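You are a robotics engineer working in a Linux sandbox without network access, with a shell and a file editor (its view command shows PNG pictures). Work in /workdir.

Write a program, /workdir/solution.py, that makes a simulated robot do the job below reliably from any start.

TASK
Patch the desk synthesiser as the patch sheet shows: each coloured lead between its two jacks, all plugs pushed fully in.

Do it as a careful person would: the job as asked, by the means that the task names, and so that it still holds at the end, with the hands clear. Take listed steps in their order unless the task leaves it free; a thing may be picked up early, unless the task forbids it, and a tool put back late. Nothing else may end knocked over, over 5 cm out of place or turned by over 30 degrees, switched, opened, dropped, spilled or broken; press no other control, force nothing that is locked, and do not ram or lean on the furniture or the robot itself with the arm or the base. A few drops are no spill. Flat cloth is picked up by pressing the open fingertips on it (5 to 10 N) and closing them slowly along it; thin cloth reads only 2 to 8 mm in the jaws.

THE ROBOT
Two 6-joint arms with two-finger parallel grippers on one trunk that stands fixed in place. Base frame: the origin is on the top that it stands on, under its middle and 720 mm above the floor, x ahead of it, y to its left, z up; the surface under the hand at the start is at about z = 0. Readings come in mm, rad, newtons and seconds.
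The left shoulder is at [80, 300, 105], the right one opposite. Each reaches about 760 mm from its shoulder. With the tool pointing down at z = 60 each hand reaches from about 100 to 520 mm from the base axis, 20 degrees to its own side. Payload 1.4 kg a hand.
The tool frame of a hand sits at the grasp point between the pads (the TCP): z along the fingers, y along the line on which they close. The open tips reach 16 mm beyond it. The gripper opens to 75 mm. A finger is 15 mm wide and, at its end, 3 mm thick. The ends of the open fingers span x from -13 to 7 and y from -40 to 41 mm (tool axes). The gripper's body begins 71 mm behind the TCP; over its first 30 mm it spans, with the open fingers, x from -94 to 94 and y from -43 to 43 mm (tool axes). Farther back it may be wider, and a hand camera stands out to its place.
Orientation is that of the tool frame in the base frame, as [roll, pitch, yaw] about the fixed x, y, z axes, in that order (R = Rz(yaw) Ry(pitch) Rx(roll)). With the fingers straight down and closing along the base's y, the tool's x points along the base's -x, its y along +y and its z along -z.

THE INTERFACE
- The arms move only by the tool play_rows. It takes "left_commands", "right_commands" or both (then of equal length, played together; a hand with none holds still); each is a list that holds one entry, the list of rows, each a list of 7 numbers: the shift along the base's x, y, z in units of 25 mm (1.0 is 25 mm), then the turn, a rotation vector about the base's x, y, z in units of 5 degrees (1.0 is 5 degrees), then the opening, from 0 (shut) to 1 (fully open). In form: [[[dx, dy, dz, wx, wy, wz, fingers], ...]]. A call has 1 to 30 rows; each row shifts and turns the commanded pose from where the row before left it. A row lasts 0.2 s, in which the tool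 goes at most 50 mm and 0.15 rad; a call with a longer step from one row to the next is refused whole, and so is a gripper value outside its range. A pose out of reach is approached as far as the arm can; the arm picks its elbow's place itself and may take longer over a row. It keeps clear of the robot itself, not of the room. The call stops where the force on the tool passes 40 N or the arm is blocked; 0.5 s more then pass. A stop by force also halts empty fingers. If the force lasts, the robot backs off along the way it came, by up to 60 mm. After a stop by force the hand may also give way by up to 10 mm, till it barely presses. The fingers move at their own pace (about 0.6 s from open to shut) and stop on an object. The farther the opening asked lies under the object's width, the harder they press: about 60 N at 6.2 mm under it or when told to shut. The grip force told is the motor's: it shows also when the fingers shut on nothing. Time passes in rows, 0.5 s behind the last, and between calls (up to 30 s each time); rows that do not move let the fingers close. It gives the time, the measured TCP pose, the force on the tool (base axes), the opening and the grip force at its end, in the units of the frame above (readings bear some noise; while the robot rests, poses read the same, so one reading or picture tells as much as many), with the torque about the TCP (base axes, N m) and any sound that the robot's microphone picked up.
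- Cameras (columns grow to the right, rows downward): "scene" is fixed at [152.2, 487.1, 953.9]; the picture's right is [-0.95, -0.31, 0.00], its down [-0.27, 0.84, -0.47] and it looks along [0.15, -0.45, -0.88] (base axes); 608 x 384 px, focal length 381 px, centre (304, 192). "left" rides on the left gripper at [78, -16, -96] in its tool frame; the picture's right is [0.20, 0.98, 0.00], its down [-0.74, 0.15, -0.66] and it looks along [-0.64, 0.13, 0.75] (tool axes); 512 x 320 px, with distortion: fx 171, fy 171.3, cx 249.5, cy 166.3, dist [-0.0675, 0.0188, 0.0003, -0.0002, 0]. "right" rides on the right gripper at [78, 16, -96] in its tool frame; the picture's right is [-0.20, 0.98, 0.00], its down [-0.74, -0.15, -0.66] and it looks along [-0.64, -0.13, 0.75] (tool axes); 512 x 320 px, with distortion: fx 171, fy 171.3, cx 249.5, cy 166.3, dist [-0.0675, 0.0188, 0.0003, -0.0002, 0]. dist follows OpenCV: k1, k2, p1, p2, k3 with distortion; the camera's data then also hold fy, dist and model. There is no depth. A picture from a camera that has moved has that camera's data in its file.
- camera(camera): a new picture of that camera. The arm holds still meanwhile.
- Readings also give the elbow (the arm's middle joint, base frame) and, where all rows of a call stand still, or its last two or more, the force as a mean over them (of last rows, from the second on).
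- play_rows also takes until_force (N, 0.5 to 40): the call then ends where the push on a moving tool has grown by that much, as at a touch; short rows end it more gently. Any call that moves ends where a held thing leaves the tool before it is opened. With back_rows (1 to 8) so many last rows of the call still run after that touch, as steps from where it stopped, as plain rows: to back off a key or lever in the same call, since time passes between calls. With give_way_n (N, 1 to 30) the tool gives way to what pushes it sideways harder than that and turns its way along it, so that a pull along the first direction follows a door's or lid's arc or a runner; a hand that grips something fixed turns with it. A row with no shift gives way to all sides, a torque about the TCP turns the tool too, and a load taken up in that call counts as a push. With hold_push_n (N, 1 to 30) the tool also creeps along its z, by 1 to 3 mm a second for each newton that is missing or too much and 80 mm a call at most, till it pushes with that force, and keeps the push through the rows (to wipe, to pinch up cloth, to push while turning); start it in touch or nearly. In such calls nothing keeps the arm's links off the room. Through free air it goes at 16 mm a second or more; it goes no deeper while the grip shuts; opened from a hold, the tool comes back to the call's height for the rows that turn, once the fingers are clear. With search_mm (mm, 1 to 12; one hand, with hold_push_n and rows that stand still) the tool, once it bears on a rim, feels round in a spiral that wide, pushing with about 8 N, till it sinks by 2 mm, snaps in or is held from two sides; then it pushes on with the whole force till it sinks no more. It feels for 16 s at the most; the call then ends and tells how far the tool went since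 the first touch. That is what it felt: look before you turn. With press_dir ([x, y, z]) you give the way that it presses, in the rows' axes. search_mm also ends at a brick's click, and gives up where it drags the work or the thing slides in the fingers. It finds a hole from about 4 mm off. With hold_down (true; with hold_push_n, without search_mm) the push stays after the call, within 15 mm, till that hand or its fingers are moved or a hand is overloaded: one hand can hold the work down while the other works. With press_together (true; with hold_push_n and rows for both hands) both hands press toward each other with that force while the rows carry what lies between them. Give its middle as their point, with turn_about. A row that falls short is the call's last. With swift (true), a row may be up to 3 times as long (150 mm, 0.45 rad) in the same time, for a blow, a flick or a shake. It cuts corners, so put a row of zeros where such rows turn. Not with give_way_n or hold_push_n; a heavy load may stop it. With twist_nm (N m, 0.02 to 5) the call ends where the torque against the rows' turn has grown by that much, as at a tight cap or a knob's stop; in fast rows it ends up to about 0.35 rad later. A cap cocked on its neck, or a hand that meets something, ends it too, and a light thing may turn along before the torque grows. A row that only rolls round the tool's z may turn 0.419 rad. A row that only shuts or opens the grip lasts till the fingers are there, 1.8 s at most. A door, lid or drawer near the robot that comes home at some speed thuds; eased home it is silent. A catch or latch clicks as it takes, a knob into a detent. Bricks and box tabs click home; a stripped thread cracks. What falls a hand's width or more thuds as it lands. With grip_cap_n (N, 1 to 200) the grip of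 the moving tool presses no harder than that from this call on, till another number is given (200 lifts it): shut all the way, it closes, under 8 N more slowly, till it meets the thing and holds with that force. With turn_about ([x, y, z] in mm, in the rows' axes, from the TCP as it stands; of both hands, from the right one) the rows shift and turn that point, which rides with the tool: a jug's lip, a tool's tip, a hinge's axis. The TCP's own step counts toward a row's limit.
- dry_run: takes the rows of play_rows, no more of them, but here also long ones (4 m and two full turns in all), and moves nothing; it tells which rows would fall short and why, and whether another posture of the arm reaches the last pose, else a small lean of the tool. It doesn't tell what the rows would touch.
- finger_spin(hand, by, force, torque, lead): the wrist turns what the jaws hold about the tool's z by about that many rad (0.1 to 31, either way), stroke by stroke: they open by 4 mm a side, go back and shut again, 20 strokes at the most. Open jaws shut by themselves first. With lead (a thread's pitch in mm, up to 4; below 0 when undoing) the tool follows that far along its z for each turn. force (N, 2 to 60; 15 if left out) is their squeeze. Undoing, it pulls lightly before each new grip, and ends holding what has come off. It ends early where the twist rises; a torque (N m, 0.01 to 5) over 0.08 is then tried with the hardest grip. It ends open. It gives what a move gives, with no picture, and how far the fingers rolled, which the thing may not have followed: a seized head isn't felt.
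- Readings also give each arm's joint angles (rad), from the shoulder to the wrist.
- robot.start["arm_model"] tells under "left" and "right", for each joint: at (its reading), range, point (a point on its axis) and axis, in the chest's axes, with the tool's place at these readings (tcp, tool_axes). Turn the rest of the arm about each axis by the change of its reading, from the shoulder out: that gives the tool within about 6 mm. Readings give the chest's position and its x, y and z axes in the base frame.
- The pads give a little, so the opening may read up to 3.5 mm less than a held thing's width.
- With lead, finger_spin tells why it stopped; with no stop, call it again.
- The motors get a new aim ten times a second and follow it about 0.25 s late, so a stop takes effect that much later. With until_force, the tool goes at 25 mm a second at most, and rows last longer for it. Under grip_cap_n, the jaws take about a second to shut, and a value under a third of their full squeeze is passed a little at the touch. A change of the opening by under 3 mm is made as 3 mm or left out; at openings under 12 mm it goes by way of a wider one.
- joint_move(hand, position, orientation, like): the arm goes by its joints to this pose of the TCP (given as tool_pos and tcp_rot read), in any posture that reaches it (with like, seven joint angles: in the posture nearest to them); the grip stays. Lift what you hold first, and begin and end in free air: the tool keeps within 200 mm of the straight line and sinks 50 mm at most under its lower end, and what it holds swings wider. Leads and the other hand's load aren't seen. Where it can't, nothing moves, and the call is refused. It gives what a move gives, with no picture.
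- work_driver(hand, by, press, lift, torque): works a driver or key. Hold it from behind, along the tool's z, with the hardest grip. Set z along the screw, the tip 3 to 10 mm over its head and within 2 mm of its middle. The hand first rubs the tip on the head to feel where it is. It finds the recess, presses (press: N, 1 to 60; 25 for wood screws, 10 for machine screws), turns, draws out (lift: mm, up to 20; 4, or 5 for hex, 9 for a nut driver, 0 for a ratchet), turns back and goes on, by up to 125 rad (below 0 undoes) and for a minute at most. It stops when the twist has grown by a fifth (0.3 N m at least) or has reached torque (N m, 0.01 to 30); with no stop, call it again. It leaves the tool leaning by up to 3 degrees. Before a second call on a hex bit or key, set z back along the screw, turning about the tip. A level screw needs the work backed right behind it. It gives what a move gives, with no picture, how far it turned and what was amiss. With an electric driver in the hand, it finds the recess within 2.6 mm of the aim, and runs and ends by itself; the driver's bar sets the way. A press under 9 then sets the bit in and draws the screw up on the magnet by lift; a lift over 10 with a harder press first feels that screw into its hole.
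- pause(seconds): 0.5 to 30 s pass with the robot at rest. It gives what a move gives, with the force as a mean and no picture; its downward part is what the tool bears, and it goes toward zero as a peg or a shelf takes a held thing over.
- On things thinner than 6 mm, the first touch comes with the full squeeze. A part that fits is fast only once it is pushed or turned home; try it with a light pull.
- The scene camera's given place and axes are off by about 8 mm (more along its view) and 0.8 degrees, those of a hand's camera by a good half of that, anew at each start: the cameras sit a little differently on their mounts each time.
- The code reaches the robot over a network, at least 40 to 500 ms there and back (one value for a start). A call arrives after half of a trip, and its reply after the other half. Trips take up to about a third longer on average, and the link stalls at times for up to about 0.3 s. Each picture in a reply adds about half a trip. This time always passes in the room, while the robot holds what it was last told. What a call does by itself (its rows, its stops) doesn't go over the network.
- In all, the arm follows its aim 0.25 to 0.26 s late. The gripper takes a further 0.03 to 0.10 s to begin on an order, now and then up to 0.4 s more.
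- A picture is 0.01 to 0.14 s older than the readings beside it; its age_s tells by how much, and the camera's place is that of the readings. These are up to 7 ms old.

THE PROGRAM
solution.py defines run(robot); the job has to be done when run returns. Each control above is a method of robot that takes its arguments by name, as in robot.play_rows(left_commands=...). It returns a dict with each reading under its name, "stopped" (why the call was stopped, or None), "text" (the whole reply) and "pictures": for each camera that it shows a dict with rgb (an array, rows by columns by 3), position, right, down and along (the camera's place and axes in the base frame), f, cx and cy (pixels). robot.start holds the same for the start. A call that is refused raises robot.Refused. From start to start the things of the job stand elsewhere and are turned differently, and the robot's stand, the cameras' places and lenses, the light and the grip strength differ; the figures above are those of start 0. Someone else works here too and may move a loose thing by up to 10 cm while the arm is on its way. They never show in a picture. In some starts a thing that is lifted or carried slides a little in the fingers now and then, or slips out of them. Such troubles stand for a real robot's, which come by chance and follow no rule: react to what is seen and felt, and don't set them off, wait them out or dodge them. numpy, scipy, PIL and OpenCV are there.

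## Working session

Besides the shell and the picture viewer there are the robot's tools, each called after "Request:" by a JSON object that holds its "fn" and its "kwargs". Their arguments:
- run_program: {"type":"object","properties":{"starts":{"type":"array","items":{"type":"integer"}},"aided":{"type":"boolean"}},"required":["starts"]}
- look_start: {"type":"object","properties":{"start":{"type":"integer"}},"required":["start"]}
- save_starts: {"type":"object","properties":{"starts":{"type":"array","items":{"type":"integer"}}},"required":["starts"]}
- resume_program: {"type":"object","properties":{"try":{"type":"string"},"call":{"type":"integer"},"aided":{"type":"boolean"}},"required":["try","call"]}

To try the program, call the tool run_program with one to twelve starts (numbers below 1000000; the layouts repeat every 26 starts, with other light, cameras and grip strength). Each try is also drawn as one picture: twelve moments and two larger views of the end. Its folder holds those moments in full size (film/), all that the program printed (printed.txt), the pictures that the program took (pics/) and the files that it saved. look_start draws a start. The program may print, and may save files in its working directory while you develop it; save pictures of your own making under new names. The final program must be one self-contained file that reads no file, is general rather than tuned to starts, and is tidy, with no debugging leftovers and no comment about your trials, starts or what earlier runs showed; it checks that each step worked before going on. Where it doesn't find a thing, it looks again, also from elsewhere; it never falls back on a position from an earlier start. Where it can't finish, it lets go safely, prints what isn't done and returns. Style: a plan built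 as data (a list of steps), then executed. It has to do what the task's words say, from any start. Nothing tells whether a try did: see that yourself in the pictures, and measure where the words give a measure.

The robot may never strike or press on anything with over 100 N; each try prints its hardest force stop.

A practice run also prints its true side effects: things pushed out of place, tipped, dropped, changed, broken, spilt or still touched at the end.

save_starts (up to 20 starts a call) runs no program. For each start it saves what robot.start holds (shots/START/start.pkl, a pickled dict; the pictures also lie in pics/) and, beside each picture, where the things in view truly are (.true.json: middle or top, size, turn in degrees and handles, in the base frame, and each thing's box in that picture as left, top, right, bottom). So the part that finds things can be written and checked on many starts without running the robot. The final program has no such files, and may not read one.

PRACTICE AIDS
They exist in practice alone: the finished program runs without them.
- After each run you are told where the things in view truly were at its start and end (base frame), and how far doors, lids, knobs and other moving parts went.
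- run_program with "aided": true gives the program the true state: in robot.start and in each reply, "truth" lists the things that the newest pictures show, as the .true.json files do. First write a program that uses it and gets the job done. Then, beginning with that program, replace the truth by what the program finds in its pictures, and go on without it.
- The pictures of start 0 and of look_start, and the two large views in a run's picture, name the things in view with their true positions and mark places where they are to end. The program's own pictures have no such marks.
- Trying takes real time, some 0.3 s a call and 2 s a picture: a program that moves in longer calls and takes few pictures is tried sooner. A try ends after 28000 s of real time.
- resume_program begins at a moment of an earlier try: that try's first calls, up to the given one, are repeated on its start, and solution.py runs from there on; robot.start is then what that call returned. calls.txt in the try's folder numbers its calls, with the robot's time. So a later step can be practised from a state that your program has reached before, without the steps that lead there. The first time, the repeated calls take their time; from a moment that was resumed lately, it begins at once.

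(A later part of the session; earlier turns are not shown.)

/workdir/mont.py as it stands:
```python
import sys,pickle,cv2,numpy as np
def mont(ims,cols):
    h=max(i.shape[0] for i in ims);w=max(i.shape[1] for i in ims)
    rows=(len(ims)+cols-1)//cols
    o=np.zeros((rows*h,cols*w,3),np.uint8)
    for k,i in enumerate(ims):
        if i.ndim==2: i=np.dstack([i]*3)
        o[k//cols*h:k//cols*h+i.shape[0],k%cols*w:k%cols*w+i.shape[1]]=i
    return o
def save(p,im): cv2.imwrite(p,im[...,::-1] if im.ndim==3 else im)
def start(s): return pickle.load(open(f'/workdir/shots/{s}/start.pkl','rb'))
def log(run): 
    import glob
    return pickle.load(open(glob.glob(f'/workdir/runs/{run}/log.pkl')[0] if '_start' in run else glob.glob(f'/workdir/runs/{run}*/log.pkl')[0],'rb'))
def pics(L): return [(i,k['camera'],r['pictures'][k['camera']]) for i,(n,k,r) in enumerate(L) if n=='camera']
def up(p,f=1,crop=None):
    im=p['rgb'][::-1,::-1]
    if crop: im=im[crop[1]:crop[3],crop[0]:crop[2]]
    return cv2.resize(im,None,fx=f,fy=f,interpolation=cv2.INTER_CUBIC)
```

```bash
cd /workdir; cat src/70_bench.py src/75_insertion.py
```

```text
# ---------------------------------------------------------------- getting to know the bench

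def hand_points(opening):
    """Points on the outside of the fingers, the gripper's body and the camera (tool frame)."""
    fingers = [(x, side * (opening / 2 + 3 + 9 * part), 16 - 76 * part) for part in np.linspace(0, 1, 7)
               for x in np.linspace(-4 - 46 * part, 7 + 20 * part, 3) for side in (1, -1)]
    body = [(x, y, z) for x in (-70, -20, 30) for y in (-43, 0, 43) for z in (-64, -105)]
    camera = [(x, y, -100) for x in (60, 92) for y in (-26, 0, 26)]
    return np.array(fingers + body + camera)


def box_distance(points, low, high):
    beyond = np.maximum(np.array(low) - points, points - np.array(high))
    return np.linalg.norm(np.maximum(beyond, 0), axis=-1) + np.minimum(beyond.max(-1), 0)


class Bench:
    """The two arms, where the synthesiser and the sheet stand, and what the sheet asks for."""

    def __init__(self, robot):
        self.arms = [Arm(robot, side) for side in ("left", "right")]
        self.panel = pose(None, (335, 0, 0))
        self.sheet = None
        self.patch = {}
        self.high_views = []
        self.busy = None

    def case_distance(self, points):
        return box_distance(carry(inverse(self.panel), points), (-2, -CASE_HALF_WIDTH, -50),
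                            (CASE_DEPTH, CASE_HALF_WIDTH, CASE_HEIGHT))

    def clearance(self, tool, opening):
        """How far (mm) the hand stays from the synthesiser and the sheet."""
        points = carry(tool, hand_points(opening))
        sheet = usual_sheet(self.panel) if self.sheet is None else self.sheet
        return min(self.case_distance(points).min(),
                   box_distance(carry(inverse(sheet), points), (-5, -215, -220), (150, 215, 115)).min())

    def rise(self, arm, height):
        """Lifts the hand. It turns and draws toward the middle of its reach only as far as the joints need."""
        tool = arm.tool
        if tool[2, 3] < height - 10:
            heading = heading_of(tool[:3, 1]) - 90
            turned = [at_height(tool, height)] + [hand_pose(*tool[:2, 3], height, heading * part, 28) for part in (1, 0.5, 0)]
            inward = unit((340 - tool[0, 3], arm.outward * 300 - tool[1, 3], 0))
            choices = [moved(choice, pull * inward) for pull in (0, 20, 50, 120) for choice in turned]
            arm.travel(next((choice for choice in choices if arm.reaches(choice)), choices[-1]))

    def park(self, arm):
        self.rise(arm, 130)
        arm.travel(hand_pose(320, arm.outward * 330, 200, 0, 35), hand_pose(265, arm.outward * 490, 240, arm.outward * 40, 35))

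    def use(self, arm):
        """Gets the other arm out of the way."""
        if self.busy not in (None, arm):
            self.park(self.busy)
        self.busy = arm

    def measure_fingers(self, arm):
        """Looks at the fingertips against the wall, which tells how the camera sits on the hand."""
        self.use(arm)
        for opening, y, z, heading in ((75, 260, 290, -5), (45, 190, 290, -10), (75, 300, 330, 0), (60, 200, 340, 10)):
            arm.fingers = opening
            arm.travel(hand_pose(390, arm.outward * y, z, arm.outward * heading, 76))
            sighting = arm.look()
            note('tips',opening=arm.opening)
            self.high_views.append((arm, sighting))
            for side in (1, -1):
                pixel = find_fingertip(sighting.view, arm.told_mount, side, arm.opening)
                if pixel is not None:
                    arm.tips.append((sighting.view, fingertip(side, arm.opening), pixel))
            if len(arm.tips) >= 4:
                return
        raise Trouble(f"the {arm.side} fingertips don't show")

    def find_panel(self, arm):
        """Searches for the panel from well above and before it. Gives the sighting and the fit."""
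        for x, y, heading in ((240, 110, 0), (220, 20, 0), (270, 170, -15), (190, 110, 0)):
            arm.travel(hand_pose(x, arm.outward * y, 140, arm.outward * heading, 45))
            sighting = arm.look()
            fit = search_print(PANEL, sighting.view, sighting.camera, self.panel, 120, 20, 9)
            if fit:
                return sighting, fit
        raise Trouble("the synthesiser's panel wasn't found")

    def measure_arm(self, arm):
        """Looks at the panel from several sides and learns from that how the arm's readings are off."""
        self.use(arm)
        arm.fingers, arm.fits, out = 30, [], arm.outward
        sighting, fit = self.find_panel(arm)
        views = [(-60, out * 150, 90, 0, 28), (-70, out * 220, 110, -out * 30, 28), (-70, out * 60, 110, out * 22, 22),
                 (-60, -out * 30, 80, 0, 35), (-100, out * 100, 110, 0, 40), (-50, out * 90, 120, -out * 15, 30)]
        while True:
            if fit:
                arm.fits.append((sighting.joints, fit))
                note('cal',fit=tuple(fit))
                self.panel, misfit = calibrate(self.arms, self.panel)
                dbg(arm.side,'cal',fit.support,misfit,twist_of(self.panel)*[1,1,1,57.3,57.3,57.3])
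                if misfit > 7:
                    raise Trouble("the views of the panel disagree")
            goals = [self.panel @ hand_pose(*view) for view in views]
            usable = [index for index, goal in enumerate(goals) if arm.reaches(goal)]
            if len(arm.fits) == 5 or not usable:
                break
            arm.travel(goals[usable[0]])
            del views[usable[0]]
            sighting = arm.look()
            fit = search_print(PANEL, sighting.view, sighting.camera, self.panel, 16, 4, 3)
        if len(arm.fits) < 3:
            raise Trouble(f"the {arm.side} camera saw the panel too seldom")

    def read_sheet(self):
        """Reads the diagram from the views taken so far, then from more places until they agree."""
        readings = []
        places = [(arm, hand_pose(x, arm.outward * y, z, -arm.outward * heading, 70))
                  for x, y, z, heading in ((20, 150, 290, 12), (0, 30, 300, 0), (60, 240, 300, 30), (-50, 100, 250, 5))
                  for arm in self.arms]
        views = list(self.high_views)
        while views or places:
            if views:
                arm, sighting = views.pop(0)
            else:
                arm, place = places.pop(0)
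                if not arm.reaches(self.panel @ place):
                    continue
                self.use(arm)
                self.rise(arm, 150)
                arm.travel(self.panel @ place)
                sighting = arm.look()
            camera = arm.true_pose(sighting.joints) @ arm.mount
            if self.sheet is None:
                fit = search_print(SHEET, sighting.view, camera, usual_sheet(self.panel), 130, 12, 0)
            else:
                fit = search_print(SHEET, sighting.view, camera, self.sheet, 12, 0, 0)
            self.sheet = camera @ inverse(fit.camera) if fit else None
            if fit:
                readings.append(read_diagram(sighting.view, fit.camera))
                dbg('sheet',fit.support,''.join((x or '?')[0] for x in readings[-1]))
                self.patch = agreed_patch(readings)
                if self.patch:
                    return
        raise Trouble("the patch sheet couldn't be read")

    def sight_panel(self, arm):
        """A picture and the panel's pose as this hand sees it from here. Follows a synthesiser that was moved."""
        sighting = arm.look()
        for reach, turn, least_support in ((5, 0, 0.28), (25, 8, 0.28), (120, 20, 0.3), (5, 0, 0.15)):
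            fit = search_print(PANEL, sighting.view, sighting.camera, self.panel, reach, turn, 0, least_support)
            if fit:
                seen = sighting.camera @ inverse(fit.camera)
                note('panel',fit=tuple(fit),camera=sighting.camera)
                if fit.support<0.33 or reach>5: dbg('panel weak',fit.support,reach)
                if apart(seen, self.panel) > 10 or np.linalg.norm(turn_between(seen, self.panel)) > 0.05:
                    dbg('panel moved',twist_of(inverse(self.panel)@seen),fit.support)
                    self.panel = on_desk(seen)
                return sighting, seen
        raise Trouble("the panel doesn't show")
# ---------------------------------------------------------------- a held plug at its jack

PIN_LENGTH, STAND_OFF = 14.0, 12.0
LIGHT_PUSH = 9.0
FLEX = 0.3  # mm per N by which the hand gives way unread


def jack_place(jack, depth, roll=0, aside=(0, 0)):
    """The place, in the panel frame, of a plug whose tip is so deep in a jack."""
    return nudge([*(jack_point(jack) + (depth - PLUG_TIP, *aside)), math.radians(roll), 0, 0])


def likeliest_hole(misses):
    """Where to aim next (mm to the left and up), given where the tip was aimed and came to rest in each miss."""
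    steps = np.arange(-7, 7.1, 0.5)
    spots = np.stack(np.meshgrid(steps, steps, indexing="ij"), -1)
    odds = (1 + np.sum((spots / (1.4, 2.2)) ** 2, -1)) ** -2
    for miss in misses:
        for spot, doubt in zip(miss, (0.4, 0.08)):
            odds *= doubt + (1 - doubt) * ramp(np.linalg.norm(spots - spot, axis=-1), 1.2, 2.4)
    return spots[np.unravel_index(blur(odds, 2.4).argmax(), odds.shape)]


class Insertion:
    """Aims and pushes a held plug. Depths are those of the pin's tip, counted from the panel's face."""

    def __init__(self, arm, held, jack, roll, panel):
        self.arm, self.held, self.jack, self.roll, self.panel = arm, held, jack, roll, panel
        self.aside = np.zeros(2)
        self.force = 0

    def tip(self, panel=None):
        to_panel = inverse(self.panel if panel is None else panel)
        return carry(to_panel @ self.arm.tool @ self.held, (PLUG_TIP, 0, 0)) - jack_point(self.jack)

    def goal(self, depth):
        return self.panel @ jack_place(self.jack, depth, self.roll, self.aside) @ inverse(self.held)

    def clear_of(self, tool):
        """The hand's pose with the open fingers drawn off the plug."""
        return moved(tool, (self.panel @ jack_place(self.jack, 0, self.roll))[:3, :3] @ (-6, 0, 25))

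    def press(self, *stages, downward=0.0):
        """Goes through stages of depth (mm) and push (N), a share of it downward. Tells whether a snap was heard."""
        mouth, way = carry(self.panel, jack_point(self.jack)), self.panel[:3, :3] @ (1, 0, -downward)
        self.force = stages[-1][1]
        heard = self.arm.lead_through([self.arm.pressing(self.goal(depth), force * way, mouth) for depth, force in stages], 10)
        dbg('press',np.array(max(stages,key=lambda s:abs(s[1]))),self.tip(),self.arm.force,heard)
        return "snap" in heard

    def poke(self, aside):
        """Lines the pin up, brings it to the panel without force, then pushes. Tells whether it snapped home."""
        self.aside = aside
        for _ in range(3):
            self.arm.shift(self.goal(-5))
            if np.linalg.norm(self.tip()[1:] - aside) < 1.2:
                break
        dbg('aimed',aside,self.tip())
        self.arm.note_slack()
        return self.press((3, 0), (3, 0), (9, 11), *[(15, 16)] * 3, (12, LIGHT_PUSH))

    def push_home(self, *forces):
        """Pushes a plug that is in its jack harder and harder, until it snaps or the synthesiser gives way."""
        for force in forces:
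            depth = self.tip()[0]
            if self.press(*[(depth + 2, force)] * 3, (depth, LIGHT_PUSH), downward=0.2):
                return True
            if self.tip()[0] > PIN_LENGTH + FLEX * LIGHT_PUSH + 6:
                break
        return False

    def pull_out(self):
        """Pulls harder and harder until the plug is out. Tells whether it came."""
        for force in (8, 12, 16):
            depth = self.tip()[0]
            self.press(*[(depth - 4, -force)] * 2, (depth - 4, -4))
            if self.tip()[0] < 3:
                self.press((-STAND_OFF, 0))
                return True
        return False

    def ease(self, *depths):
        """Takes the force off without moving the plug, then draws back to the given depths."""
        self.press((self.tip()[0] - FLEX * self.force, 0), *((depth, 0) for depth in depths))

    def meet_panel(self, panel):
        """Corrects the plug's place in the fingers along the line of sight, knowing that its tip is on the panel."""
        sight = self.held[:3, 3] - self.arm.mount[:3, 3]
        inward = (inverse(panel) @ self.arm.tool)[0, :3]
        self.held = moved(self.held, -(self.tip(panel)[0] + 0.5) * sight / (inward @ sight))
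```

```bash
cd /workdir; cat src/80_job.py src/90_run.py exp/devlog.py
```

```text
# ---------------------------------------------------------------- handling the leads

# For each lean of the fingers (degrees), how far (mm) the plug's middle lies ahead of the TCP.
# The first two keep the fingers off the panel when the plug is home; with the others it is only moved elsewhere.
GRIP_AHEAD = {28: 8.0, 21: 9.5, 12: 3.5, 2: 0.5}
LEAN, INSERTING_LEANS = 28, (28, 21)
GRIP_OPENING, PANEL_OPENING = 28.0, 24.0
HOVER, CARRY_HEIGHT = 55.0, 105.0
SURE_SCORE = 0.8
POKES = 5
CORD_BEND, CORD_SPAN = 150.0, 300.0  # from a plug to the bend of its cord, and to its other plug at the most
HOME_WITHIN, UNSNAPPED = 2.5, 6.0    # how far (mm) a plug may seem to stand out, and where it rests before the snap
TIME_LIMIT = 1300.0

Grasp = namedtuple("Grasp", "arm flipped lean roll")
Choice = namedtuple("Choice", "plug grasp jack")


def lowest_tip(tool, opening):
    return carry(tool, [fingertip(side, opening) for side in (1, -1)])[:, 2].min()


def grasp_pose(place, grasp):
    """The hand's pose with its fingertips on the desk, either side of a lying plug."""
    ahead = 0 if grasp.flipped else GRIP_AHEAD[grasp.lean]
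    tool = pose(hand_axes(180 * grasp.flipped, grasp.lean), (-ahead, 0, 0))
    tool = at_height(tool, -PLUG_RADIUS - lowest_tip(tool, 0))
    tool = place @ nudge([0, 0, 0, math.radians(grasp.roll), 0, 0]) @ tool
    return moved(tool, (0, 0, -lowest_tip(tool, GRIP_OPENING)))


def usual_hold(lean=LEAN):
    """The place of a plug in the tool frame when all has gone as planned."""
    return inverse(grasp_pose(lying(0, 0, 0), Grasp(None, False, lean, 0))) @ lying(0, 0, 0)


def between_fingers(held):
    """A plug's place in the tool frame once the flat pads have lined it up."""
    axis = unit(held[:3, 0] * (1, 0, 1))
    across = np.array([0.0, np.sign(held[1, 1]), 0.0])
    return pose(np.column_stack([axis, across, np.cross(axis, across)]), held[:3, 3] * (1, 0, 1))


class Job(Bench):
    """Finds the plugs, and takes them to their jacks."""

    def __init__(self, robot):
        super().__init__(robot)
        self.loose = []     # the plugs seen on the desk
        self.tried = []     # places and grasps of earlier picks
        self.poked = {}     # jack: the colour that was last aimed at it
        self.seated = {}    # jack: the colour thought to be in it
        self.firm = set()   # jacks whose plug snapped, or went no farther
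        self.home = set()   # jacks whose plug was seen to be fully in
        self.troubled = False

    @property
    def late(self):
        return max(arm.clock for arm in self.arms) > TIME_LIMIT

    # Finding plugs.

    def viewpoints(self):
        spots = ((-10, 320, 0), (110, 330, 0), (-80, 130, 0), (-90, 300, 35), (-170, 130, 0), (20, 360, 40), (-150, 220, -40))
        for arm in self.arms:
            for x, y, heading in spots:
                for lean, height in ((10, 140), (22, 140), (30, 120)):
                    goal = self.panel @ hand_pose(x, arm.outward * y, height, arm.outward * heading, lean)
                    if arm.reaches(goal) and self.clearance(goal, FULL_OPENING) > 20:
                        yield arm, goal
                        break

    def is_loose(self, plug, camera):
        """False for what only seems to lie on the desk: a plug in its jack, or something on the case."""
        sight = unit(plug.place[:3, 3] - camera[:3, 3])
        for jack, colour in self.seated.items():
            offset = (self.panel @ jack_place(jack, PIN_LENGTH))[:3, 3] - camera[:3, 3]
            if colour == plug.colour and np.linalg.norm(np.cross(offset, sight)) < 14:
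                return False
        return self.case_distance(plug.place[:3, 3]) > 0

    def spot_plugs(self, arm, colours, reach=300):
        """Looks from where the hand is, and updates what is known of the loose plugs."""
        sighting = arm.look()
        found = PlugPicture(sighting.view).find(sighting.camera, colours, arm.tool[:3, 3], reach)
        found = [plug for plug in found if self.is_loose(plug, sighting.camera)]
        note('plugs',found=[tuple(p) for p in found],camera=sighting.camera)
        dbg(arm.side,'sees',*['%s%.2f/%.2f(%d,%d,%d)'%(p.colour[0],p.score,p.clutter,*p.place[:2,3],heading_of(p.place[:3,0])) for p in found])
        for colour in colours:
            fresh = [plug for plug in found if plug.colour == colour and plug.score > SURE_SCORE]
            older = [plug for plug in self.loose if plug.colour == colour
                     and all(apart(plug.place, other.place) > 20 for other in fresh)]
            count = 2 - list(self.seated.values()).count(colour)
            self.loose = [plug for plug in self.loose if plug.colour != colour] + (fresh + older)[:count]
        return found

    def look_from(self, arm, goal, colours):
        self.use(arm)
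        self.rise(arm, CARRY_HEIGHT)
        arm.fingers = FULL_OPENING
        arm.travel(goal)
        return self.spot_plugs(arm, colours)

    def survey(self):
        """Looks over the desk until a plug of every colour is known."""
        viewpoints = list(self.viewpoints())
        per_arm = [[view for view in viewpoints if view[0] is arm] for arm in self.arms[::-1]]
        for arm, goal in [view for start in (0, 2) for views in per_arm for view in views[start:start + 2]]:
            if all(sum(plug.colour == colour for plug in self.loose) == 2 for colour in self.patch):
                return
            self.look_from(arm, goal, self.patch)

    def search(self, colour, jack):
        """Looks for a plug of the colour that can be taken, first where one was last seen. Gives the choice."""
        hints = [plug.place for plug in self.loose if plug.colour == colour] or [self.panel @ jack_place(jack, -60)]
        viewpoints = sorted(self.viewpoints(), key=lambda view: apart(view[1] @ pose(None, (-20, 0, 100)), hints[0]))
        seen = []
        for arm, goal in viewpoints:
            found = self.look_from(arm, goal, [colour])
            choice = self.choose([plug for plug in found if plug.score > SURE_SCORE], jack)
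            if choice:
                return choice
            seen += found
        choice = self.choose([plug for plug in seen if not self.grasps_tried(plug)], jack)
        if not choice:
            raise Trouble(f"no {colour} plug was found that a hand can take")
        return choice

    # Choosing how to take a plug.

    def jack_roll(self, arm, jack, lean=LEAN):
        """The least roll with which the hand can put a plug into the jack, or None."""
        for roll in (0, 10, -10, 20, -20, 30, -30):
            goals = [self.panel @ jack_place(jack, depth, roll) @ inverse(usual_hold(lean))
                     for depth in (-STAND_OFF, PIN_LENGTH + 25)]
            if arm.reaches(*goals, at_height(goals[0], CARRY_HEIGHT)):
                return roll
        return None

    def jack_for(self, arm, jack):
        """Where an arm takes a plug: to its jack, else to a spare one for the other arm to take over, else None."""
        if self.jack_roll(arm, jack) is not None:
            return jack
        taken = set(self.seated).union(*self.patch.values())
        spares = sorted(set(range(len(JACK_NAMES))) - taken, key=lambda spare: abs(spare - jack))
        return next((spare for spare in spares if all(self.jack_roll(other, spare) is not None for other in self.arms)), None)

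    def grasp_gap(self, place, grasp):
        """How far (mm) the hand stays from the case and the sheet in a grasp. Minus infinity rules the grasp out."""
        poses = [moved(grasp_pose(place, grasp), (0, 0, up)) for up in (0, HOVER)]
        gap = min(self.clearance(tool, GRIP_OPENING) for tool in poses)
        return gap if gap > -3 and grasp.arm.reaches(*poses) else -math.inf

    def grasps_tried(self, plug):
        return [grasp for place, grasp in self.tried if apart(place, plug.place) < 15]

    def choose(self, plugs, jack):
        """The plug and the grasp that promise the least trouble, or None."""
        least, best = math.inf, None
        for arm, lean in product(self.arms, GRIP_AHEAD):
            target = self.jack_for(arm, jack) if lean in INSERTING_LEANS else None
            jack_roll = None if target is None else self.jack_roll(arm, target, lean)
            for plug, flipped, roll in product(plugs, (False, True), (0, 12, -12, 24, -24)):
                grasp, earlier = Grasp(arm, flipped, lean, roll), self.grasps_tried(plug)
                inserts = jack_roll is not None and not flipped
                cost = (10 * plug.clutter + 20 * max(SURE_SCORE - plug.score, 0) + len(earlier) + earlier.count(grasp)
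                        + (roll / 18) ** 2 + 2 * flipped + (LEAN - lean) / 20 - arm.outward * plug.place[1, 3] / 1000
                        + (abs(jack_roll) / 25 + 3 * (target != jack) + 0.5 * (lean != LEAN) if inserts else 4))
                if cost < least:
                    cost += min(self.grasp_gap(plug.place, grasp) - 12, 0) ** 2 / 36
                    if cost < least:
                        least, best = cost, Choice(plug, grasp, target if inserts else None)
        return best

    # Picking up and laying down.

    def touch_down(self, arm, goal):
        """Lowers the hand until the desk stops it."""
        arm.shift(moved(goal, (0, 0, 9)))
        arm.note_slack()
        for deeper in (7, 12):
            arm.lead_through([arm.reading_for(moved(goal, (0, 0, -deeper))) @ arm.slack], 5)
            if arm.tool[2, 3] - goal[2, 3] + deeper > 4:
                break
        dbg('touch',deeper,lowest_tip(arm.tool,arm.opening),arm.force)

    def pick(self, plug, grasp):
        """Takes a plug off the desk. Gives its place in the tool frame, or None if it no longer lies there."""
        arm, colour = grasp.arm, plug.colour
        self.tried.append((plug.place, grasp))
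        self.use(arm)
        self.rise(arm, CARRY_HEIGHT)
        hover = moved(grasp_pose(plug.place, grasp), (0, 0, HOVER))
        arm.fingers = GRIP_OPENING
        arm.travel(*[goal for goal in (at_height(hover, CARRY_HEIGHT), hover) if arm.reaches(goal)])
        near = [other for other in self.spot_plugs(arm, [colour], 130) if apart(other.place, plug.place) < 15
                and other.place[:3, 0] @ plug.place[:3, 0] > 0.9]
        if not near:
            self.loose = [other for other in self.loose if apart(other.place, plug.place) > 15]
            return None
        place = near[0].place
        for _ in range(3):
            self.touch_down(arm, grasp_pose(place, grasp))
            sighting = arm.look()
            desk = lowest_tip(arm.tool, arm.opening)
            camera = moved(sighting.camera, (0, 0, -desk))
            seen = PlugPicture(sighting.view).fit_lying(colour, camera, (*place[:2, 3], heading_of(place[:3, 0])))
            note('down',found=[tuple(seen)],camera=camera)
            place = seen.place if seen.score > 0.65 else place
            off = twist_of(inverse(grasp_pose(place, grasp)) @ moved(arm.tool, (0, 0, -desk)))
            slip = (arm.tool[:3, 3] - grasp_pose(place, grasp)[:3, 3]) @ place[:3, :3]
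            dbg('down',seen.score,seen.clutter,slip,np.degrees(off[3:]),desk)
            if -3 < slip[0] < 3.5 and abs(slip[1]) < 4 and np.linalg.norm(off[3:]) < 0.14:
                break
            arm.shift(moved(arm.tool, (0, 0, 10)))
        place = moved(place, (0, 0, desk))
        if abs(grasp.roll) > 15:  # the lower fingertip leaves the desk as it closes
            arm.grip(17)
            arm.lead_through([moved(arm.aim, (0, 0, -4))], 5)
        arm.grip(0)
        self.loose = [other._replace(score=0) if other.colour == colour else other for other in self.loose
                      if other.colour != colour or apart(other.place, place) > 15]
        if not arm.holds_plug:
            raise Trouble(f"the fingers closed to {arm.opening} mm, not on the {colour} plug")
        return between_fingers(inverse(arm.tool) @ place)

    def tether(self, colour):
        """Where the cord leaves the colour's other plug, if that is in a jack. Else None."""
        return next((carry(self.panel, jack_point(jack) - (50, 0, 0))
                     for jack, other in self.seated.items() if other == colour), None)

    def carry_by(self, arm, colour, route, step):
        """Carries a plug by way of those poses that the arm reaches, and to the last one in any case."""
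        arm.travel(*[goal for goal in route[:-1] if arm.reaches(goal)], route[-1], step=step)
        if not arm.holds_plug:
            raise Trouble(f"the {colour} plug slipped out of the fingers")

    def lift(self, arm, plug):
        """Lifts a plug just taken. A cord that may lie on the case is hoisted until it hangs beside it."""
        colour, tether, start = plug.colour, self.tether(plug.colour), arm.tool
        slack = -plug.place[:3, 0] if tether is None else unit((tether - start[:3, 3]) * (1, 1, 0))
        lifted = moved(start, (0, 0, 45) + 8 * slack)
        if not arm.reaches(lifted) or self.clearance(lifted, arm.opening) < 10:
            lifted = moved(start, (0, 0, HOVER))
        self.carry_by(arm, colour, [lifted], 12)
        ends = [plug] + [other for other in self.loose if other.colour == colour]
        cord = np.vstack([carry(end.place, np.outer(np.arange(60, 210, 20), (-1, 0, 0))) for end in ends])
        if tether is None and self.case_distance(cord).min() < -12:
            x, y, _ = carry(inverse(self.panel), start[:3, 3])
            y = math.copysign(max(abs(y), CASE_HALF_WIDTH + 80), y)
            dbg('hoist',x,y)
            self.carry_by(arm, colour, [at_height(lifted, CARRY_HEIGHT), self.panel @ hand_pose(min(x, 90), y, 290, 0, 60),
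                                        self.panel @ hand_pose(-40, y, 220, 0, 45),
                                        self.panel @ hand_pose(-55, y - math.copysign(30, y), CARRY_HEIGHT, 0, LEAN)], 18)

    def carry_to(self, arm, colour, goal):
        """Carries a plug to above a pose, round the case's corner where that is in the way."""
        self.rise(arm, 65)
        start = arm.tool
        here, there = carry(inverse(self.panel), [start[:3, 3], goal[:3, 3]])
        side = CASE_HALF_WIDTH + 50
        route = [at_height(goal, CARRY_HEIGHT)]
        if here[0] > -50 and abs(there[1]) < side:
            lane = carry(self.panel, (-50, np.clip(here[1], -side, side), CARRY_HEIGHT))
            route = [moved(at_height(start, CARRY_HEIGHT), 0.25 * (lane - start[:3, 3]) * (1, 1, 0)),
                     pose(goal[:3, :3], lane)] + route
        self.carry_by(arm, colour, route, 22)

    def laying_spots(self, here, plug):
        """Places for a held plug at which its cord trails behind it, with the heading that the cord favours."""
        tether = self.tether(plug.colour)
        bend = carry(plug.place, (-CORD_BEND, 0, 0))
        if tether is not None:
            bend = (here + tether) / 2 - CORD_BEND * self.panel[:3, 0]
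        elif math.dist(bend[:2], here[:2]) > CORD_BEND:
            bend = here + CORD_BEND * unit(bend - here)
< truncated lines 277-306 >
...PlugPicture(sighting.view)
        area = np.stack(np.broadcast_arrays(np.arange(-30.0, 30, 2)[:, None], np.arange(-22.0, 23, 2), -4.0), -1)
        _, place, tool = min(usable, key=lambda spot: spot[0] + 30 * picture.cords(sighting.camera, carry(spot[1], area)).mean())
        dbg('lay',place[:2,3],heading_of(place[:3,0]))
        arm.travel(at_height(tool, CARRY_HEIGHT), moved(tool, (0, 0, 25)), step=20)
        arm.shift(moved(tool, (0, 0, -1)))
        arm.grip(GRIP_OPENING)
        arm.travel(moved(tool, (0, 0, HOVER)), step=15)
        self.loose.insert(0, Plug(plug.colour, place, 0, 0))

    # Inserting.

    def check_hold(self, arm, colour, held, view):
        """The plug's place in the fingers as the picture shows it, or None where it has slid too far."""
        local = inverse(arm.mount) @ held
        upward = np.cross(unit(local[:3, 3]), local[:3, 1])
        values, score = PlugPicture(view).fit(colour, lambda values: moved(local, values @ [upward, local[:3, 1]]),
                                              np.zeros(2), (1.5, 1), np.array([3, 0.7]))
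        fitted = held @ pose(None, (values[0] / (upward @ local[:3, 0]), 0, 0))
        dbg('hold',values,score,arm.opening)
        note('hold',held=held,fit=fitted,mount=arm.mount,tool=arm.tool,colour=colour)
        return fitted if score > 0.6 and abs(values[0]) < 4.5 and abs(values[1]) < 1.5 else None

    def release(self, insertion):
        """Eases off, opens and lifts the fingers clear of the plug."""
        arm = insertion.arm
        insertion.ease()
        arm.grip(PANEL_OPENING)
        arm.travel(insertion.clear_of(arm.tool), at_height(insertion.goal(-STAND_OFF), CARRY_HEIGHT), step=15)

    def insert(self, arm, colour, held, jack):
        """Takes the held plug to its jack and pushes it in. Tells whether it got in."""
        lean = min(INSERTING_LEANS, key=lambda lean: np.linalg.norm(usual_hold(lean)[:3, 0] - held[:3, 0]))
        roll = self.jack_roll(arm, jack, lean)
        if roll is None:
            return False
        insertion = Insertion(arm, held, jack, roll, self.panel)
        self.carry_to(arm, colour, insertion.goal(-STAND_OFF))
        _, insertion.panel = self.sight_panel(arm)
        above = at_height(insertion.goal(-STAND_OFF), CARRY_HEIGHT)
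        arm.travel(*[above] * (apart(above, arm.tool) > 15), insertion.goal(-STAND_OFF), step=15)
        sighting, insertion.panel = self.sight_panel(arm)
        insertion.held = self.check_hold(arm, colour, held, sighting.view)
        misses = []
        while insertion.held is not None and arm.holds_plug and len(misses) < POKES:
            self.poked[jack] = self.seated[jack] = colour
            snapped = insertion.poke(likeliest_hole(misses))
            if not snapped:
                _, panel = self.sight_panel(arm)
                dbg('stuck',insertion.tip(panel))
                if insertion.tip(panel)[0] < 5:
                    insertion.meet_panel(panel)
                    misses.append((insertion.aside, insertion.tip(panel)[1:]))
                    insertion.ease(-7)
                    del self.seated[jack]
                    continue
                snapped = insertion.push_home(18, 21)
            if snapped:
                self.firm.add(jack)
            self.release(insertion)
            return True
        if not arm.holds_plug:
            raise Trouble(f"the {colour} plug slipped out of the fingers")
        return False

    def vacate(self, jack):
        self.seated.pop(jack, None)
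        self.firm.discard(jack)
        self.home.discard(jack)

    def grip_in_jack(self, arm, jack, out):
        """Grips the plug that stands so far (mm) out of a jack."""
        self.look_at_jack(arm, jack, 0)
        insertion = Insertion(arm, usual_hold(), jack, self.jack_roll(arm, jack) or 0, self.sight_panel(arm)[1])
        arm.travel(insertion.clear_of(insertion.goal(PIN_LENGTH - out)), step=15)
        _, insertion.panel = self.sight_panel(arm)
        for _ in range(2):
            arm.shift(insertion.goal(PIN_LENGTH - out))
        arm.grip(0)
        arm.note_slack()
        _, insertion.panel = self.sight_panel(arm)
        insertion.held = between_fingers(inverse(arm.tool) @ insertion.panel @ jack_place(jack, PIN_LENGTH - out))
        dbg('gripped',arm.opening,insertion.held[:3,3],usual_hold()[:3,3])
        if not arm.holds_plug:
            if arm.opening < 9:
                self.vacate(jack)
                self.poked.pop(jack, None)
            self.release(insertion)
            raise Trouble(f"the fingers found no plug in {JACK_NAMES[jack]}")
        return insertion

    def reseat(self, jack, out):
        """Pushes home a plug that stands out of its jack."""
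        insertion = self.grip_in_jack(self.arm_for(jack), jack, out)
        insertion.push_home(15, 18, 21, 24, 27)
        self.firm.add(jack)
        self.release(insertion)

    def replug(self, old, out, jack):
        """Takes a plug out of a jack and puts it into the same or another one."""
        arm, colour = self.arm_for(jack), self.seated[old]
        insertion = self.grip_in_jack(arm, old, out)
        if not insertion.pull_out():
            self.release(insertion)
            raise Trouble(f"the plug didn't come out of {JACK_NAMES[old]}")
        self.vacate(old)
        self.poked.pop(old, None)
        if not self.insert(arm, colour, insertion.held, jack):
            self.lay_down(arm, Plug(colour, arm.tool @ insertion.held, 0, 0), insertion.held, jack)

    # Checking.

    def arm_for(self, jack):
        arms = [arm for arm in self.arms if self.jack_roll(arm, jack) is not None]
        if not arms:
            raise Trouble(f"no hand reaches {JACK_NAMES[jack]}")
        return max(arms, key=lambda arm: arm.outward * carry(self.panel, jack_point(jack))[1])

    def look_at_jack(self, arm, jack, aside):
        """Brings the hand above the jack, or so far (mm) to the arm's own side of that."""
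        self.use(arm)
        self.rise(arm, CARRY_HEIGHT)
        place = jack_place(jack, -STAND_OFF, self.jack_roll(arm, jack) or 0, (arm.outward * aside, 0))
        goal = at_height(self.panel @ place @ inverse(usual_hold()), CARRY_HEIGHT)
        arm.fingers = PANEL_OPENING
        if apart(goal, arm.tool) > 10 and arm.reaches(goal):
            arm.travel(goal)

    def seating(self, picture, panel, jack):
        """How far (mm) the jack's plug stands out: infinite if it is gone, None if the picture doesn't tell."""
        colour = self.seated[jack]

        def placing(values):
            return panel @ jack_place(jack, PIN_LENGTH - values[0], 0, (values[1], 0))

        fits = [picture.fit(colour, placing, np.array([out, 0.0]), (3, 1), np.array([10, 1])) for out in (0, 8)]
        values, score = max(fits, key=lambda fit: fit[1])
        dbg('seating',jack,values,score)
        if score > 0.78 and abs(values[1]) < 3:
            return values[0]
        body = carry(placing((0, 0)), np.stack(np.broadcast_arrays(np.arange(-13.0, 0)[:, None], np.arange(-4.0, 5), 0.0), -1))
        own, shown = picture.view.sample(picture.maps[colour], body)
        return math.inf if shown.all() and own.mean() < 0.15 else None

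    def inspect(self, arm, jacks):
        """What one picture from where the hand is tells of the jacks' plugs."""
        sighting, panel = self.sight_panel(arm)
        picture = PlugPicture(sighting.view)
        return [self.seating(picture, inverse(sighting.camera) @ panel, jack) for jack in jacks]

    def stands_out(self, jack):
        """How far (mm) a jack's plug stands out, infinite if it is gone. Looks from more sides where needed."""
        arm = self.busy if self.jack_roll(self.busy, jack) is not None else self.arm_for(jack)
        verdicts = []
        for aside in (0, 40, -30):
            self.look_at_jack(arm, jack, aside)
            verdicts += self.inspect(arm, [jack])
            if verdicts[-1] not in (None, math.inf):
                return verdicts[-1]
        return math.inf if verdicts.count(math.inf) > 1 else 0 if jack in self.firm else UNSNAPPED

    def check_all(self):
        """Looks along the panel and forgets that a plug is home where it doesn't look so."""
        for first in range(0, len(JACK_NAMES), 3):
            jacks = [jack for jack in range(first, first + 3) if jack in self.home]
            if jacks:
                arm = self.arm_for(first + 1)
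                self.look_at_jack(arm, first + 1, 0)
                for jack, out in zip(jacks, self.inspect(arm, jacks)):
                    if (out is None or out > HOME_WITHIN) and self.stands_out(jack) > HOME_WITHIN:
                        self.home.discard(jack)

    # Putting it together.

    def fetch(self, colour, jack):
        """Takes a plug off the desk and puts it into a jack, or else lays it down where it is easier to take."""
        known = [plug for plug in self.loose if plug.colour == colour and plug.score > SURE_SCORE]
        plug, grasp, target = self.choose(known, jack) or self.search(colour, jack)
        dbg('take',colour,plug.place[:2,3],heading_of(plug.place[:3,0]),grasp.arm.side,grasp[1:],target)
        held = self.pick(plug, grasp)
        if held is not None:
            self.lift(grasp.arm, plug)
            if target is None or not self.insert(grasp.arm, colour, held, target):
                self.lay_down(grasp.arm, plug, held, jack)

    def connect(self, colour, jack):
        """Looks and acts in turn until a plug of the colour is seen to be home in the jack."""
        self.seated.update({other: colour for other in self.poked if self.poked[other] == colour
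                            and (other == jack or other not in self.patch[colour])})
        pushes = 0
        for _ in range(8):
            spares = [other for other in self.seated if self.seated[other] == colour and other not in self.patch[colour]]
            now = next((other for other in [jack] + spares if other in self.seated), None)
            out = math.inf if now is None else self.stands_out(now)
            if now == jack and out <= HOME_WITHIN:
                self.home.add(jack)
                return
            if self.late:
                break
            if now is None:
                self.fetch(colour, jack)
            elif out == math.inf:
                self.vacate(now)
            elif now == jack and pushes < 2:
                pushes += 1
                self.reseat(jack, out)
            else:
                pushes = 0
                self.replug(now, out, jack)
        raise Trouble(f"the {colour} plug didn't go into {JACK_NAMES[jack]}")

    def let_go(self):
        """After a trouble: stops pressing, sets down what a hand carries, opens it and lifts it."""
        self.troubled = False
        for arm in self.arms:
            arm.relax()
            low = at_height(arm.tool, 25)
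            if arm.holds_plug and arm.tool[2, 3] > 60 and self.clearance(low, GRIP_OPENING) > 5 and arm.reaches(low):
                arm.travel(low, step=15)
            if arm.fingers < PANEL_OPENING:
                arm.grip(PANEL_OPENING)
            self.rise(arm, CARRY_HEIGHT)

    def connections(self):
        """The colours and jacks in a good order: leads that lie on top or before the panel first."""
        def rank(colour):
            plugs = [plug for plug in self.loose if plug.colour == colour]
            before = [carry(inverse(self.panel), plug.place[:3, 3]) - (-100, 0, 0) for plug in plugs]
            return (sum(max(plug.clutter - 0.08, 0) for plug in plugs) * 10 + 2 - len(plugs)
                    + min((np.linalg.norm(point) for point in before), default=0) / 500)

        order = []
        for colour in sorted(self.patch, key=rank):
            side = sum(carry(inverse(self.panel), plug.place[:3, 3])[1] for plug in self.loose if plug.colour == colour)
            order += [(colour, jack) for jack in sorted(self.patch[colour], reverse=bool(side < 0))]
        return [(colour, jack) for colour, jack in order if jack not in self.home]
# ---------------------------------------------------------------- the plan

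Step = namedtuple("Step", "name action arguments")


def preparing_plan(job):
    plan = [Step(f"park the {arm.side} arm", job.park, (arm,)) for arm in job.arms]
    for arm in job.arms:
        plan += [Step(f"measure the {arm.side} fingers", job.measure_fingers, (arm,)),
                 Step(f"measure the {arm.side} arm", job.measure_arm, (arm,))]
    return plan + [Step("read the sheet", job.read_sheet, ()), Step("look over the desk", job.survey, ())]


def patching_plan(job):
    """A step for each plug that isn't home yet."""
    return [Step(f"{colour} lead into {JACK_NAMES[jack]}", job.connect, (colour, jack))
            for colour, jack in job.connections()]


def attempt(job, step, tries=3):
    """Carries out a step, letting go and beginning anew after a trouble. Tells whether it worked."""
    for count in range(tries):
        try:
            dbg('STEP',step.name)
            if job.troubled:
                job.let_go()
            step.action(*step.arguments)
            return True
        except Trouble as trouble:
            print(f"{step.name}: {trouble}")
            job.troubled = True
    return False


def run(robot):
    job = Job(robot)
    undone = next(([step] for step in preparing_plan(job) if not attempt(job, step)), [])
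    if not undone:
        for _ in range(3):
            for step in patching_plan(job) + [Step("check all plugs", job.check_all, ())]:
                if not job.late:
                    attempt(job, step)
            undone = patching_plan(job)
            if not undone:
                break
    for arm in job.arms:
        attempt(job, Step(f"clear the {arm.side} hand", job.park, (arm,)))
    print("Not done: " + "; ".join(step.name for step in undone) if undone else "The synthesiser is patched.")
import pickle as _pickle, time as _time, traceback as _tb
class _Log:
    def __init__(s,robot):
        s._r=robot; s.start=robot.start; s.Refused=robot.Refused; s.log=[('start',{},robot.start)]
    def __getattr__(s,name):
        def f(**k):
            r=getattr(s._r,name)(**k); s.log.append((name,k,r)); return r
        return f
_LOG=None
_OUT=[]
def dbg(*a): _OUT.append(' '.join(str(y) for y in ['[%d]'%(len(_LOG.log)-1)]+[np.round(x,2) if isinstance(x,(np.ndarray,float,np.floating)) else x for x in a]))
_print=print
def print(*a):
    dbg('PRINT',*a); _print(*a)
def note(kind,**k): _LOG.log[-1][2].setdefault('notes',[]).append((kind,k))
_run=run
def run(robot):
    global _LOG
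    np.set_printoptions(linewidth=200,suppress=True)
    _LOG=_Log(robot); t=_time.time()
    try: _run(_LOG)
    except Exception: _tb.print_exc(file=__import__('sys').stdout)
    finally:
        open('dbg.txt','w').write('\n'.join(_OUT)+'\n'); _pickle.dump(_LOG.log,open('log.pkl','wb')); print('calls',len(_LOG.log),'real %.0f s'%(_time.time()-t),'cpu %.0f'%_time.process_time())
```

```bash
cd /workdir; sed -n 268,312p src/80_job.py; ls runs | tail -30; cat lib.py; ls exp
```

```text
    def laying_spots(self, here, plug):
        """Places for a held plug at which its cord trails behind it, with the heading that the cord favours."""
        tether = self.tether(plug.colour)
        bend = carry(plug.place, (-CORD_BEND, 0, 0))
        if tether is not None:
            bend = (here + tether) / 2 - CORD_BEND * self.panel[:3, 0]
        elif math.dist(bend[:2], here[:2]) > CORD_BEND:
            bend = here + CORD_BEND * unit(bend - here)
        own_y = carry(inverse(self.panel), here)[1]
        spots = []
        for x, y in product(range(-190, 111, 30), range(-330, 331, 30)):
            point = carry(self.panel, (x, y, PLUG_RADIUS))
            if (self.case_distance(point) > 65 and math.dist(point[:2], bend[:2]) > 0.6 * CORD_BEND
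                    and (x < -60 or y * own_y > CASE_HALF_WIDTH ** 2)
                    and (tether is None or math.dist(point, tether) < CORD_SPAN)):
                natural = heading_of(point - bend)
                for turn in (0, 25, -25, 50, -50, 80, -80):
                    cost = (abs(turn) / 25 + (wrap(natural + turn) / 55) ** 2 + math.dist(point, here) / 150
                            + sum(apart(place, pose(None, point)) < 40 for place, _ in self.tried))
                    spots.append((cost, lying(*point[:2], natural + turn), lying(*point[:2], natural)))
        return sorted(spots, key=lambda spot: spot[0])

    def lay_down(self, arm, plug, held, jack):
        """Lays a held plug on a clear spot from which a hand can take it straight to its jack."""
        takers = [Grasp(other, False, LEAN, 0) for other in self.arms if self.jack_for(other, jack) is not None]
        usable = []
        for cost, place, natural in self.laying_spots((arm.tool @ held)[:3, 3], plug):
            tool = place @ inverse(held)
            if len(usable) == 12 or cost > 12:
                break
            if self.clearance(tool, GRIP_OPENING) > 10 and arm.reaches(tool, at_height(tool, CARRY_HEIGHT)) and any(
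                    min(self.grasp_gap(place, grasp), self.grasp_gap(natural, grasp)) > 15 for grasp in takers):
                usable.append((cost, place, tool))
        if not usable:
            raise Trouble(f"there is no spot to lay the {plug.colour} plug down")
        self.carry_to(arm, plug.colour, usable[0][2])
        sighting = arm.look()
        picture = PlugPicture(sighting.view)
        area = np.stack(np.broadcast_arrays(np.arange(-30.0, 30, 2)[:, None], np.arange(-22.0, 23, 2), -4.0), -1)
        _, place, tool = min(usable, key=lambda spot: spot[0] + 30 * picture.cords(sighting.camera, carry(spot[1], area)).mean())
        dbg('lay',place[:2,3],heading_of(place[:3,0]))
        arm.travel(at_height(tool, CARRY_HEIGHT), moved(tool, (0, 0, 25)), step=20)
        arm.shift(moved(tool, (0, 0, -1)))
        arm.grip(GRIP_OPENING)
013_start0
014_start2
014_start24
014_start7
015_start3
016_start3
017_start1
017_start10
017_start12
017_start18
017_start21
017_start22
017_start23
017_start24
017_start5
017_start6
017_start7
017_start9
018_start1
018_start10
018_start11
018_start12
018_start14
018_start15
018_start16
018_start21
018_start22
018_start24
018_start7
018_start9
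import glob, time
for f in sorted(glob.glob('/workdir/src/*.py')): exec(compile(open(f).read(),f,'exec'))
from mont import *
blocked.py
body.py
cal1.py
cal2.py
cal3.py
col.py
dead.py
det.py
devlog.py
downs.py
drift.py
dry.py
fing.py
first.sh
fitpanel.py
foc.py
fric.py
gather.py
head.py
holds.py
holds2.py
hyst.py
keys.py
kin.py
layouts.py
lead.py
leans.py
mount1.py
multi.py
off2.py
offline.py
ov.py
plugdim.py
pokes.py
pokes2.py
ps.py
push.py
reach.py
reg1.py
replay.py
rows.py
sh1.py
sh2.py
show.py
side.py
stats.py
stiff.py
tr.py
track.py
```

```bash
cd /workdir; cat runs/018_start22/dbg.txt | cut -c1-220 | tail -90
```

```text
[469] left sees
[472] right sees
[474] right sees
[476] right sees
[478] right sees
[480] right sees
[482] right sees
[484] right sees
[484] take blue [202.9  146.87] -141.42 right (True, 28, 0) None
[486] right sees b0.92/0.10(330,230,33)
[490] left sees b0.95/0.01(331,229,30)
[492] left sees b0.94/0.07(331,229,33)
[494] left sees b0.95/0.04(332,231,31)
[496] left sees b0.89/0.01(321,220,31) b0.69/0.03(267,83,137) b0.67/1.13(202,146,-143)
[498] left sees
[500] left sees b0.92/0.02(325,224,33) b0.70/0.00(279,89,-31) b0.67/0.00(267,96,149)
[502] left sees
[505] right sees
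[507] right sees
[509] right sees
[511] right sees
[513] right sees
[515] right sees
[517] right sees
[517] PRINT blue lead into FILTER IN: no blue plug was found that a hand can take
[517] STEP blue lead into FILTER IN
[520] left sees b0.93/0.06(330,229,33)
[522] left sees b0.95/0.01(332,231,31)
[524] left sees b0.95/0.03(331,230,31)
[526] left sees b0.89/0.01(319,219,31) b0.70/0.03(267,83,137) b0.68/1.05(203,147,-144)
[528] left sees b0.93/0.01(324,222,32)
[530] left sees
[532] left sees
[535] right sees
[537] right sees
[539] right sees
[541] right sees
[543] right sees
[545] right sees
[547] right sees
[547] PRINT blue lead into FILTER IN: no blue plug was found that a hand can take
[547] STEP blue lead into FILTER IN
[550] left sees b0.94/0.07(330,229,33)
[552] left sees b0.95/0.01(331,231,31)
[554] left sees b0.95/0.04(331,230,31)
[556] left sees b0.86/0.01(317,218,31) b0.70/0.03(267,83,137) b0.68/1.07(202,147,-143)
[558] left sees b0.90/0.01(325,221,31) b0.65/0.57(209,149,-148)
[560] left sees
[562] left sees
[565] right sees
[567] right sees
[569] right sees
[571] right sees
[573] right sees
[575] right sees
[577] right sees
[577] PRINT blue lead into FILTER IN: no blue plug was found that a hand can take
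[577] STEP check all plugs
[580] seating 0 [ 0.47 -0.41] 0.95
[580] seating 1 [ 1.3  -0.26] 0.96
[580] seating 2 [0.7  0.31] 0.95
[583] seating 3 [0.6  0.09] 0.9
[587] seating 7 [ 0.39 -0.23] 0.96
[587] seating 8 [1.19 0.45] 0.95
[589] seating 9 [ 0.82 -0.03] 0.96
[589] seating 10 [0.82 0.41] 0.94
[589] seating 11 [1.09 0.36] 0.95
[589] STEP blue lead into FILTER IN
[593] left sees b0.93/0.05(330,228,33)
[595] left sees b0.95/0.01(331,231,31)
[597] left sees b0.95/0.04(331,230,31)
[599] left sees b0.89/0.01(319,220,31) b0.69/0.03(268,83,137) b0.68/1.06(203,148,-144)
[601] left sees b0.91/0.02(325,223,31) b0.65/0.55(209,150,-148)
[603] left sees
[605] left sees
[608] right sees
[610] right sees
[612] right sees
[614] right sees
[616] right sees
[618] right sees
[620] right sees
[620] PRINT blue lead into FILTER IN: no blue plug was found that a hand can take
[620] STEP blue lead into FILTER IN
[620] PRINT blue lead into FILTER IN: the blue plug didn't go into FILTER IN
[620] STEP blue lead into FILTER IN
[620] PRINT blue lead into FILTER IN: the blue plug didn't go into FILTER IN
[620] STEP clear the left hand
[621] STEP clear the right hand
[622] PRINT Not done: blue lead into FILTER IN
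```

```bash
cd /workdir; grep -n -i "blue\|cal \|moved" runs/018_start22/dbg.txt | cut -c1-220 | head -40; grep -n "sees" runs/018_start22/dbg.txt | head -8 | cut -c1-250; ls runs/018_start22 runs/018_start22/film; cat exp/multi.py
```

```text
5:[9] left cal 0.9 0.19 [321.42   5.04   0.     0.     0.     2.62]
6:[11] left cal 0.77 0.83 [317.97   7.41   0.     0.     0.     2.25]
7:[13] left cal 0.73 1.27 [318.24   5.82   0.     0.     0.     2.26]
8:[15] left cal 0.97 1.27 [317.61   5.56   0.     0.     0.     1.91]
9:[17] left cal 0.96 1.23 [317.34   5.37   0.     0.     0.     1.96]
12:[25] right cal 0.96 1.24 [329.29   4.38   0.     0.     0.     2.09]
13:[27] right cal 0.78 1.24 [329.64   5.5    0.     0.     0.     2.16]
14:[29] right cal 0.79 1.24 [329.65   4.94   0.     0.     0.     2.12]
15:[31] right cal 0.76 1.25 [330.04   5.63   0.     0.     0.     2.15]
16:[33] right cal 0.97 1.67 [330.29   5.46   0.     0.     0.     2.34]
25:[41] STEP blue lead into OSCILLATOR RAMP
26:[41] take blue [406.58 296.22] -36.34 left (False, 28, 0) 3
41:[68] STEP blue lead into FILTER IN
56:[97] take blue [225.56 166.8 ] 123.64 right (False, 28, -12) 5
72:[130] PRINT blue lead into FILTER IN: no blue plug was found that a hand can take
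73:[130] STEP blue lead into FILTER IN
88:[160] take blue [257.16 524.41] -97.58 left (True, 28, 0) None
104:[193] PRINT blue lead into FILTER IN: no blue plug was found that a hand can take
105:[193] STEP blue lead into FILTER IN
120:[223] PRINT blue lead into FILTER IN: no blue plug was found that a hand can take
231:[420] STEP blue lead into FILTER IN
246:[451] take blue [267.41  83.95] 137.92 right (False, 21, -12) 5
262:[484] take blue [202.9  146.87] -141.42 right (True, 28, 0) None
278:[517] PRINT blue lead into FILTER IN: no blue plug was found that a hand can take
279:[517] STEP blue lead into FILTER IN
294:[547] PRINT blue lead into FILTER IN: no blue plug was found that a hand can take
295:[547] STEP blue lead into FILTER IN
310:[577] PRINT blue lead into FILTER IN: no blue plug was found that a hand can take
321:[589] STEP blue lead into FILTER IN
336:[620] PRINT blue lead into FILTER IN: no blue plug was found that a hand can take
337:[620] STEP blue lead into FILTER IN
338:[620] PRINT blue lead into FILTER IN: the blue plug didn't go into FILTER IN
339:[620] STEP blue lead into FILTER IN
340:[620] PRINT blue lead into FILTER IN: the blue plug didn't go into FILTER IN
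343:[622] PRINT Not done: blue lead into FILTER IN
22:[36] right sees g0.96/0.00(326,-381,6) o0.96/0.00(297,-466,0) o0.96/0.00(296,-426,0) g0.96/0.00(321,-340,8) y0.95/0.00(449,-262,-1) y0.94/0.07(447,-302,-1)
23:[38] right sees y0.96/0.01(447,-302,-2) y0.96/0.00(448,-262,-2)
24:[41] left sees r0.95/0.01(374,355,-10) b0.95/0.00(406,296,-36) b0.95/0.00(379,267,-38) r0.94/0.02(375,392,2)
27:[43] left sees b0.94/0.00(406,296,-36) b0.91/0.00(379,267,-38)
42:[70] left sees b0.95/0.00(348,234,31)
43:[72] left sees
44:[74] left sees
45:[76] left sees b0.95/0.04(349,233,32)
runs/018_start22:
calls.txt
dbg.txt
film
film.png
log.pkl
pics
printed.txt
solution.py

runs/018_start22/film:
00_0s.png
01_44s.png
02_93s.png
03_160s.png
04_227s.png
05_321s.png
06_452s.png
07_627s.png
08_816s.png
09_1007s.png
10_1181s.png
11_1355s.png
import sys; sys.path.insert(0,'/workdir')
from lib import *
# multi.py zoom crop run:i,i run:i
f=float(sys.argv[1]); crop={'all':None,'mid':(136,60,376,260),'tip':(196,90,316,210),'wide':(76,60,436,320)}[sys.argv[2]]
ims=[]
for a in sys.argv[3:]:
    run,idx=a.split(':'); L=log(run)
    for i in map(int,idx.split(',')):
        while L[i][0]!='camera': i-=1
        n,k,r=L[i]
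        im=np.ascontiguousarray(up(r['pictures'][k['camera']],f,crop)); im=(255*(im/255.)**0.7).astype(np.uint8)
        cv2.putText(im,'%s:%d'%(run.split('start')[-1],i),(4,14),0,0.5,(255,255,0),1); ims.append(im)
save('tmp/a.png',mont(ims,max(1,min(len(ims),1540//ims[0].shape[1]))))
```

```bash
cd /workdir; python3 exp/multi.py 1.5 all 018_start22:41,43,70,76,492,494
```

```text
(no output)
```

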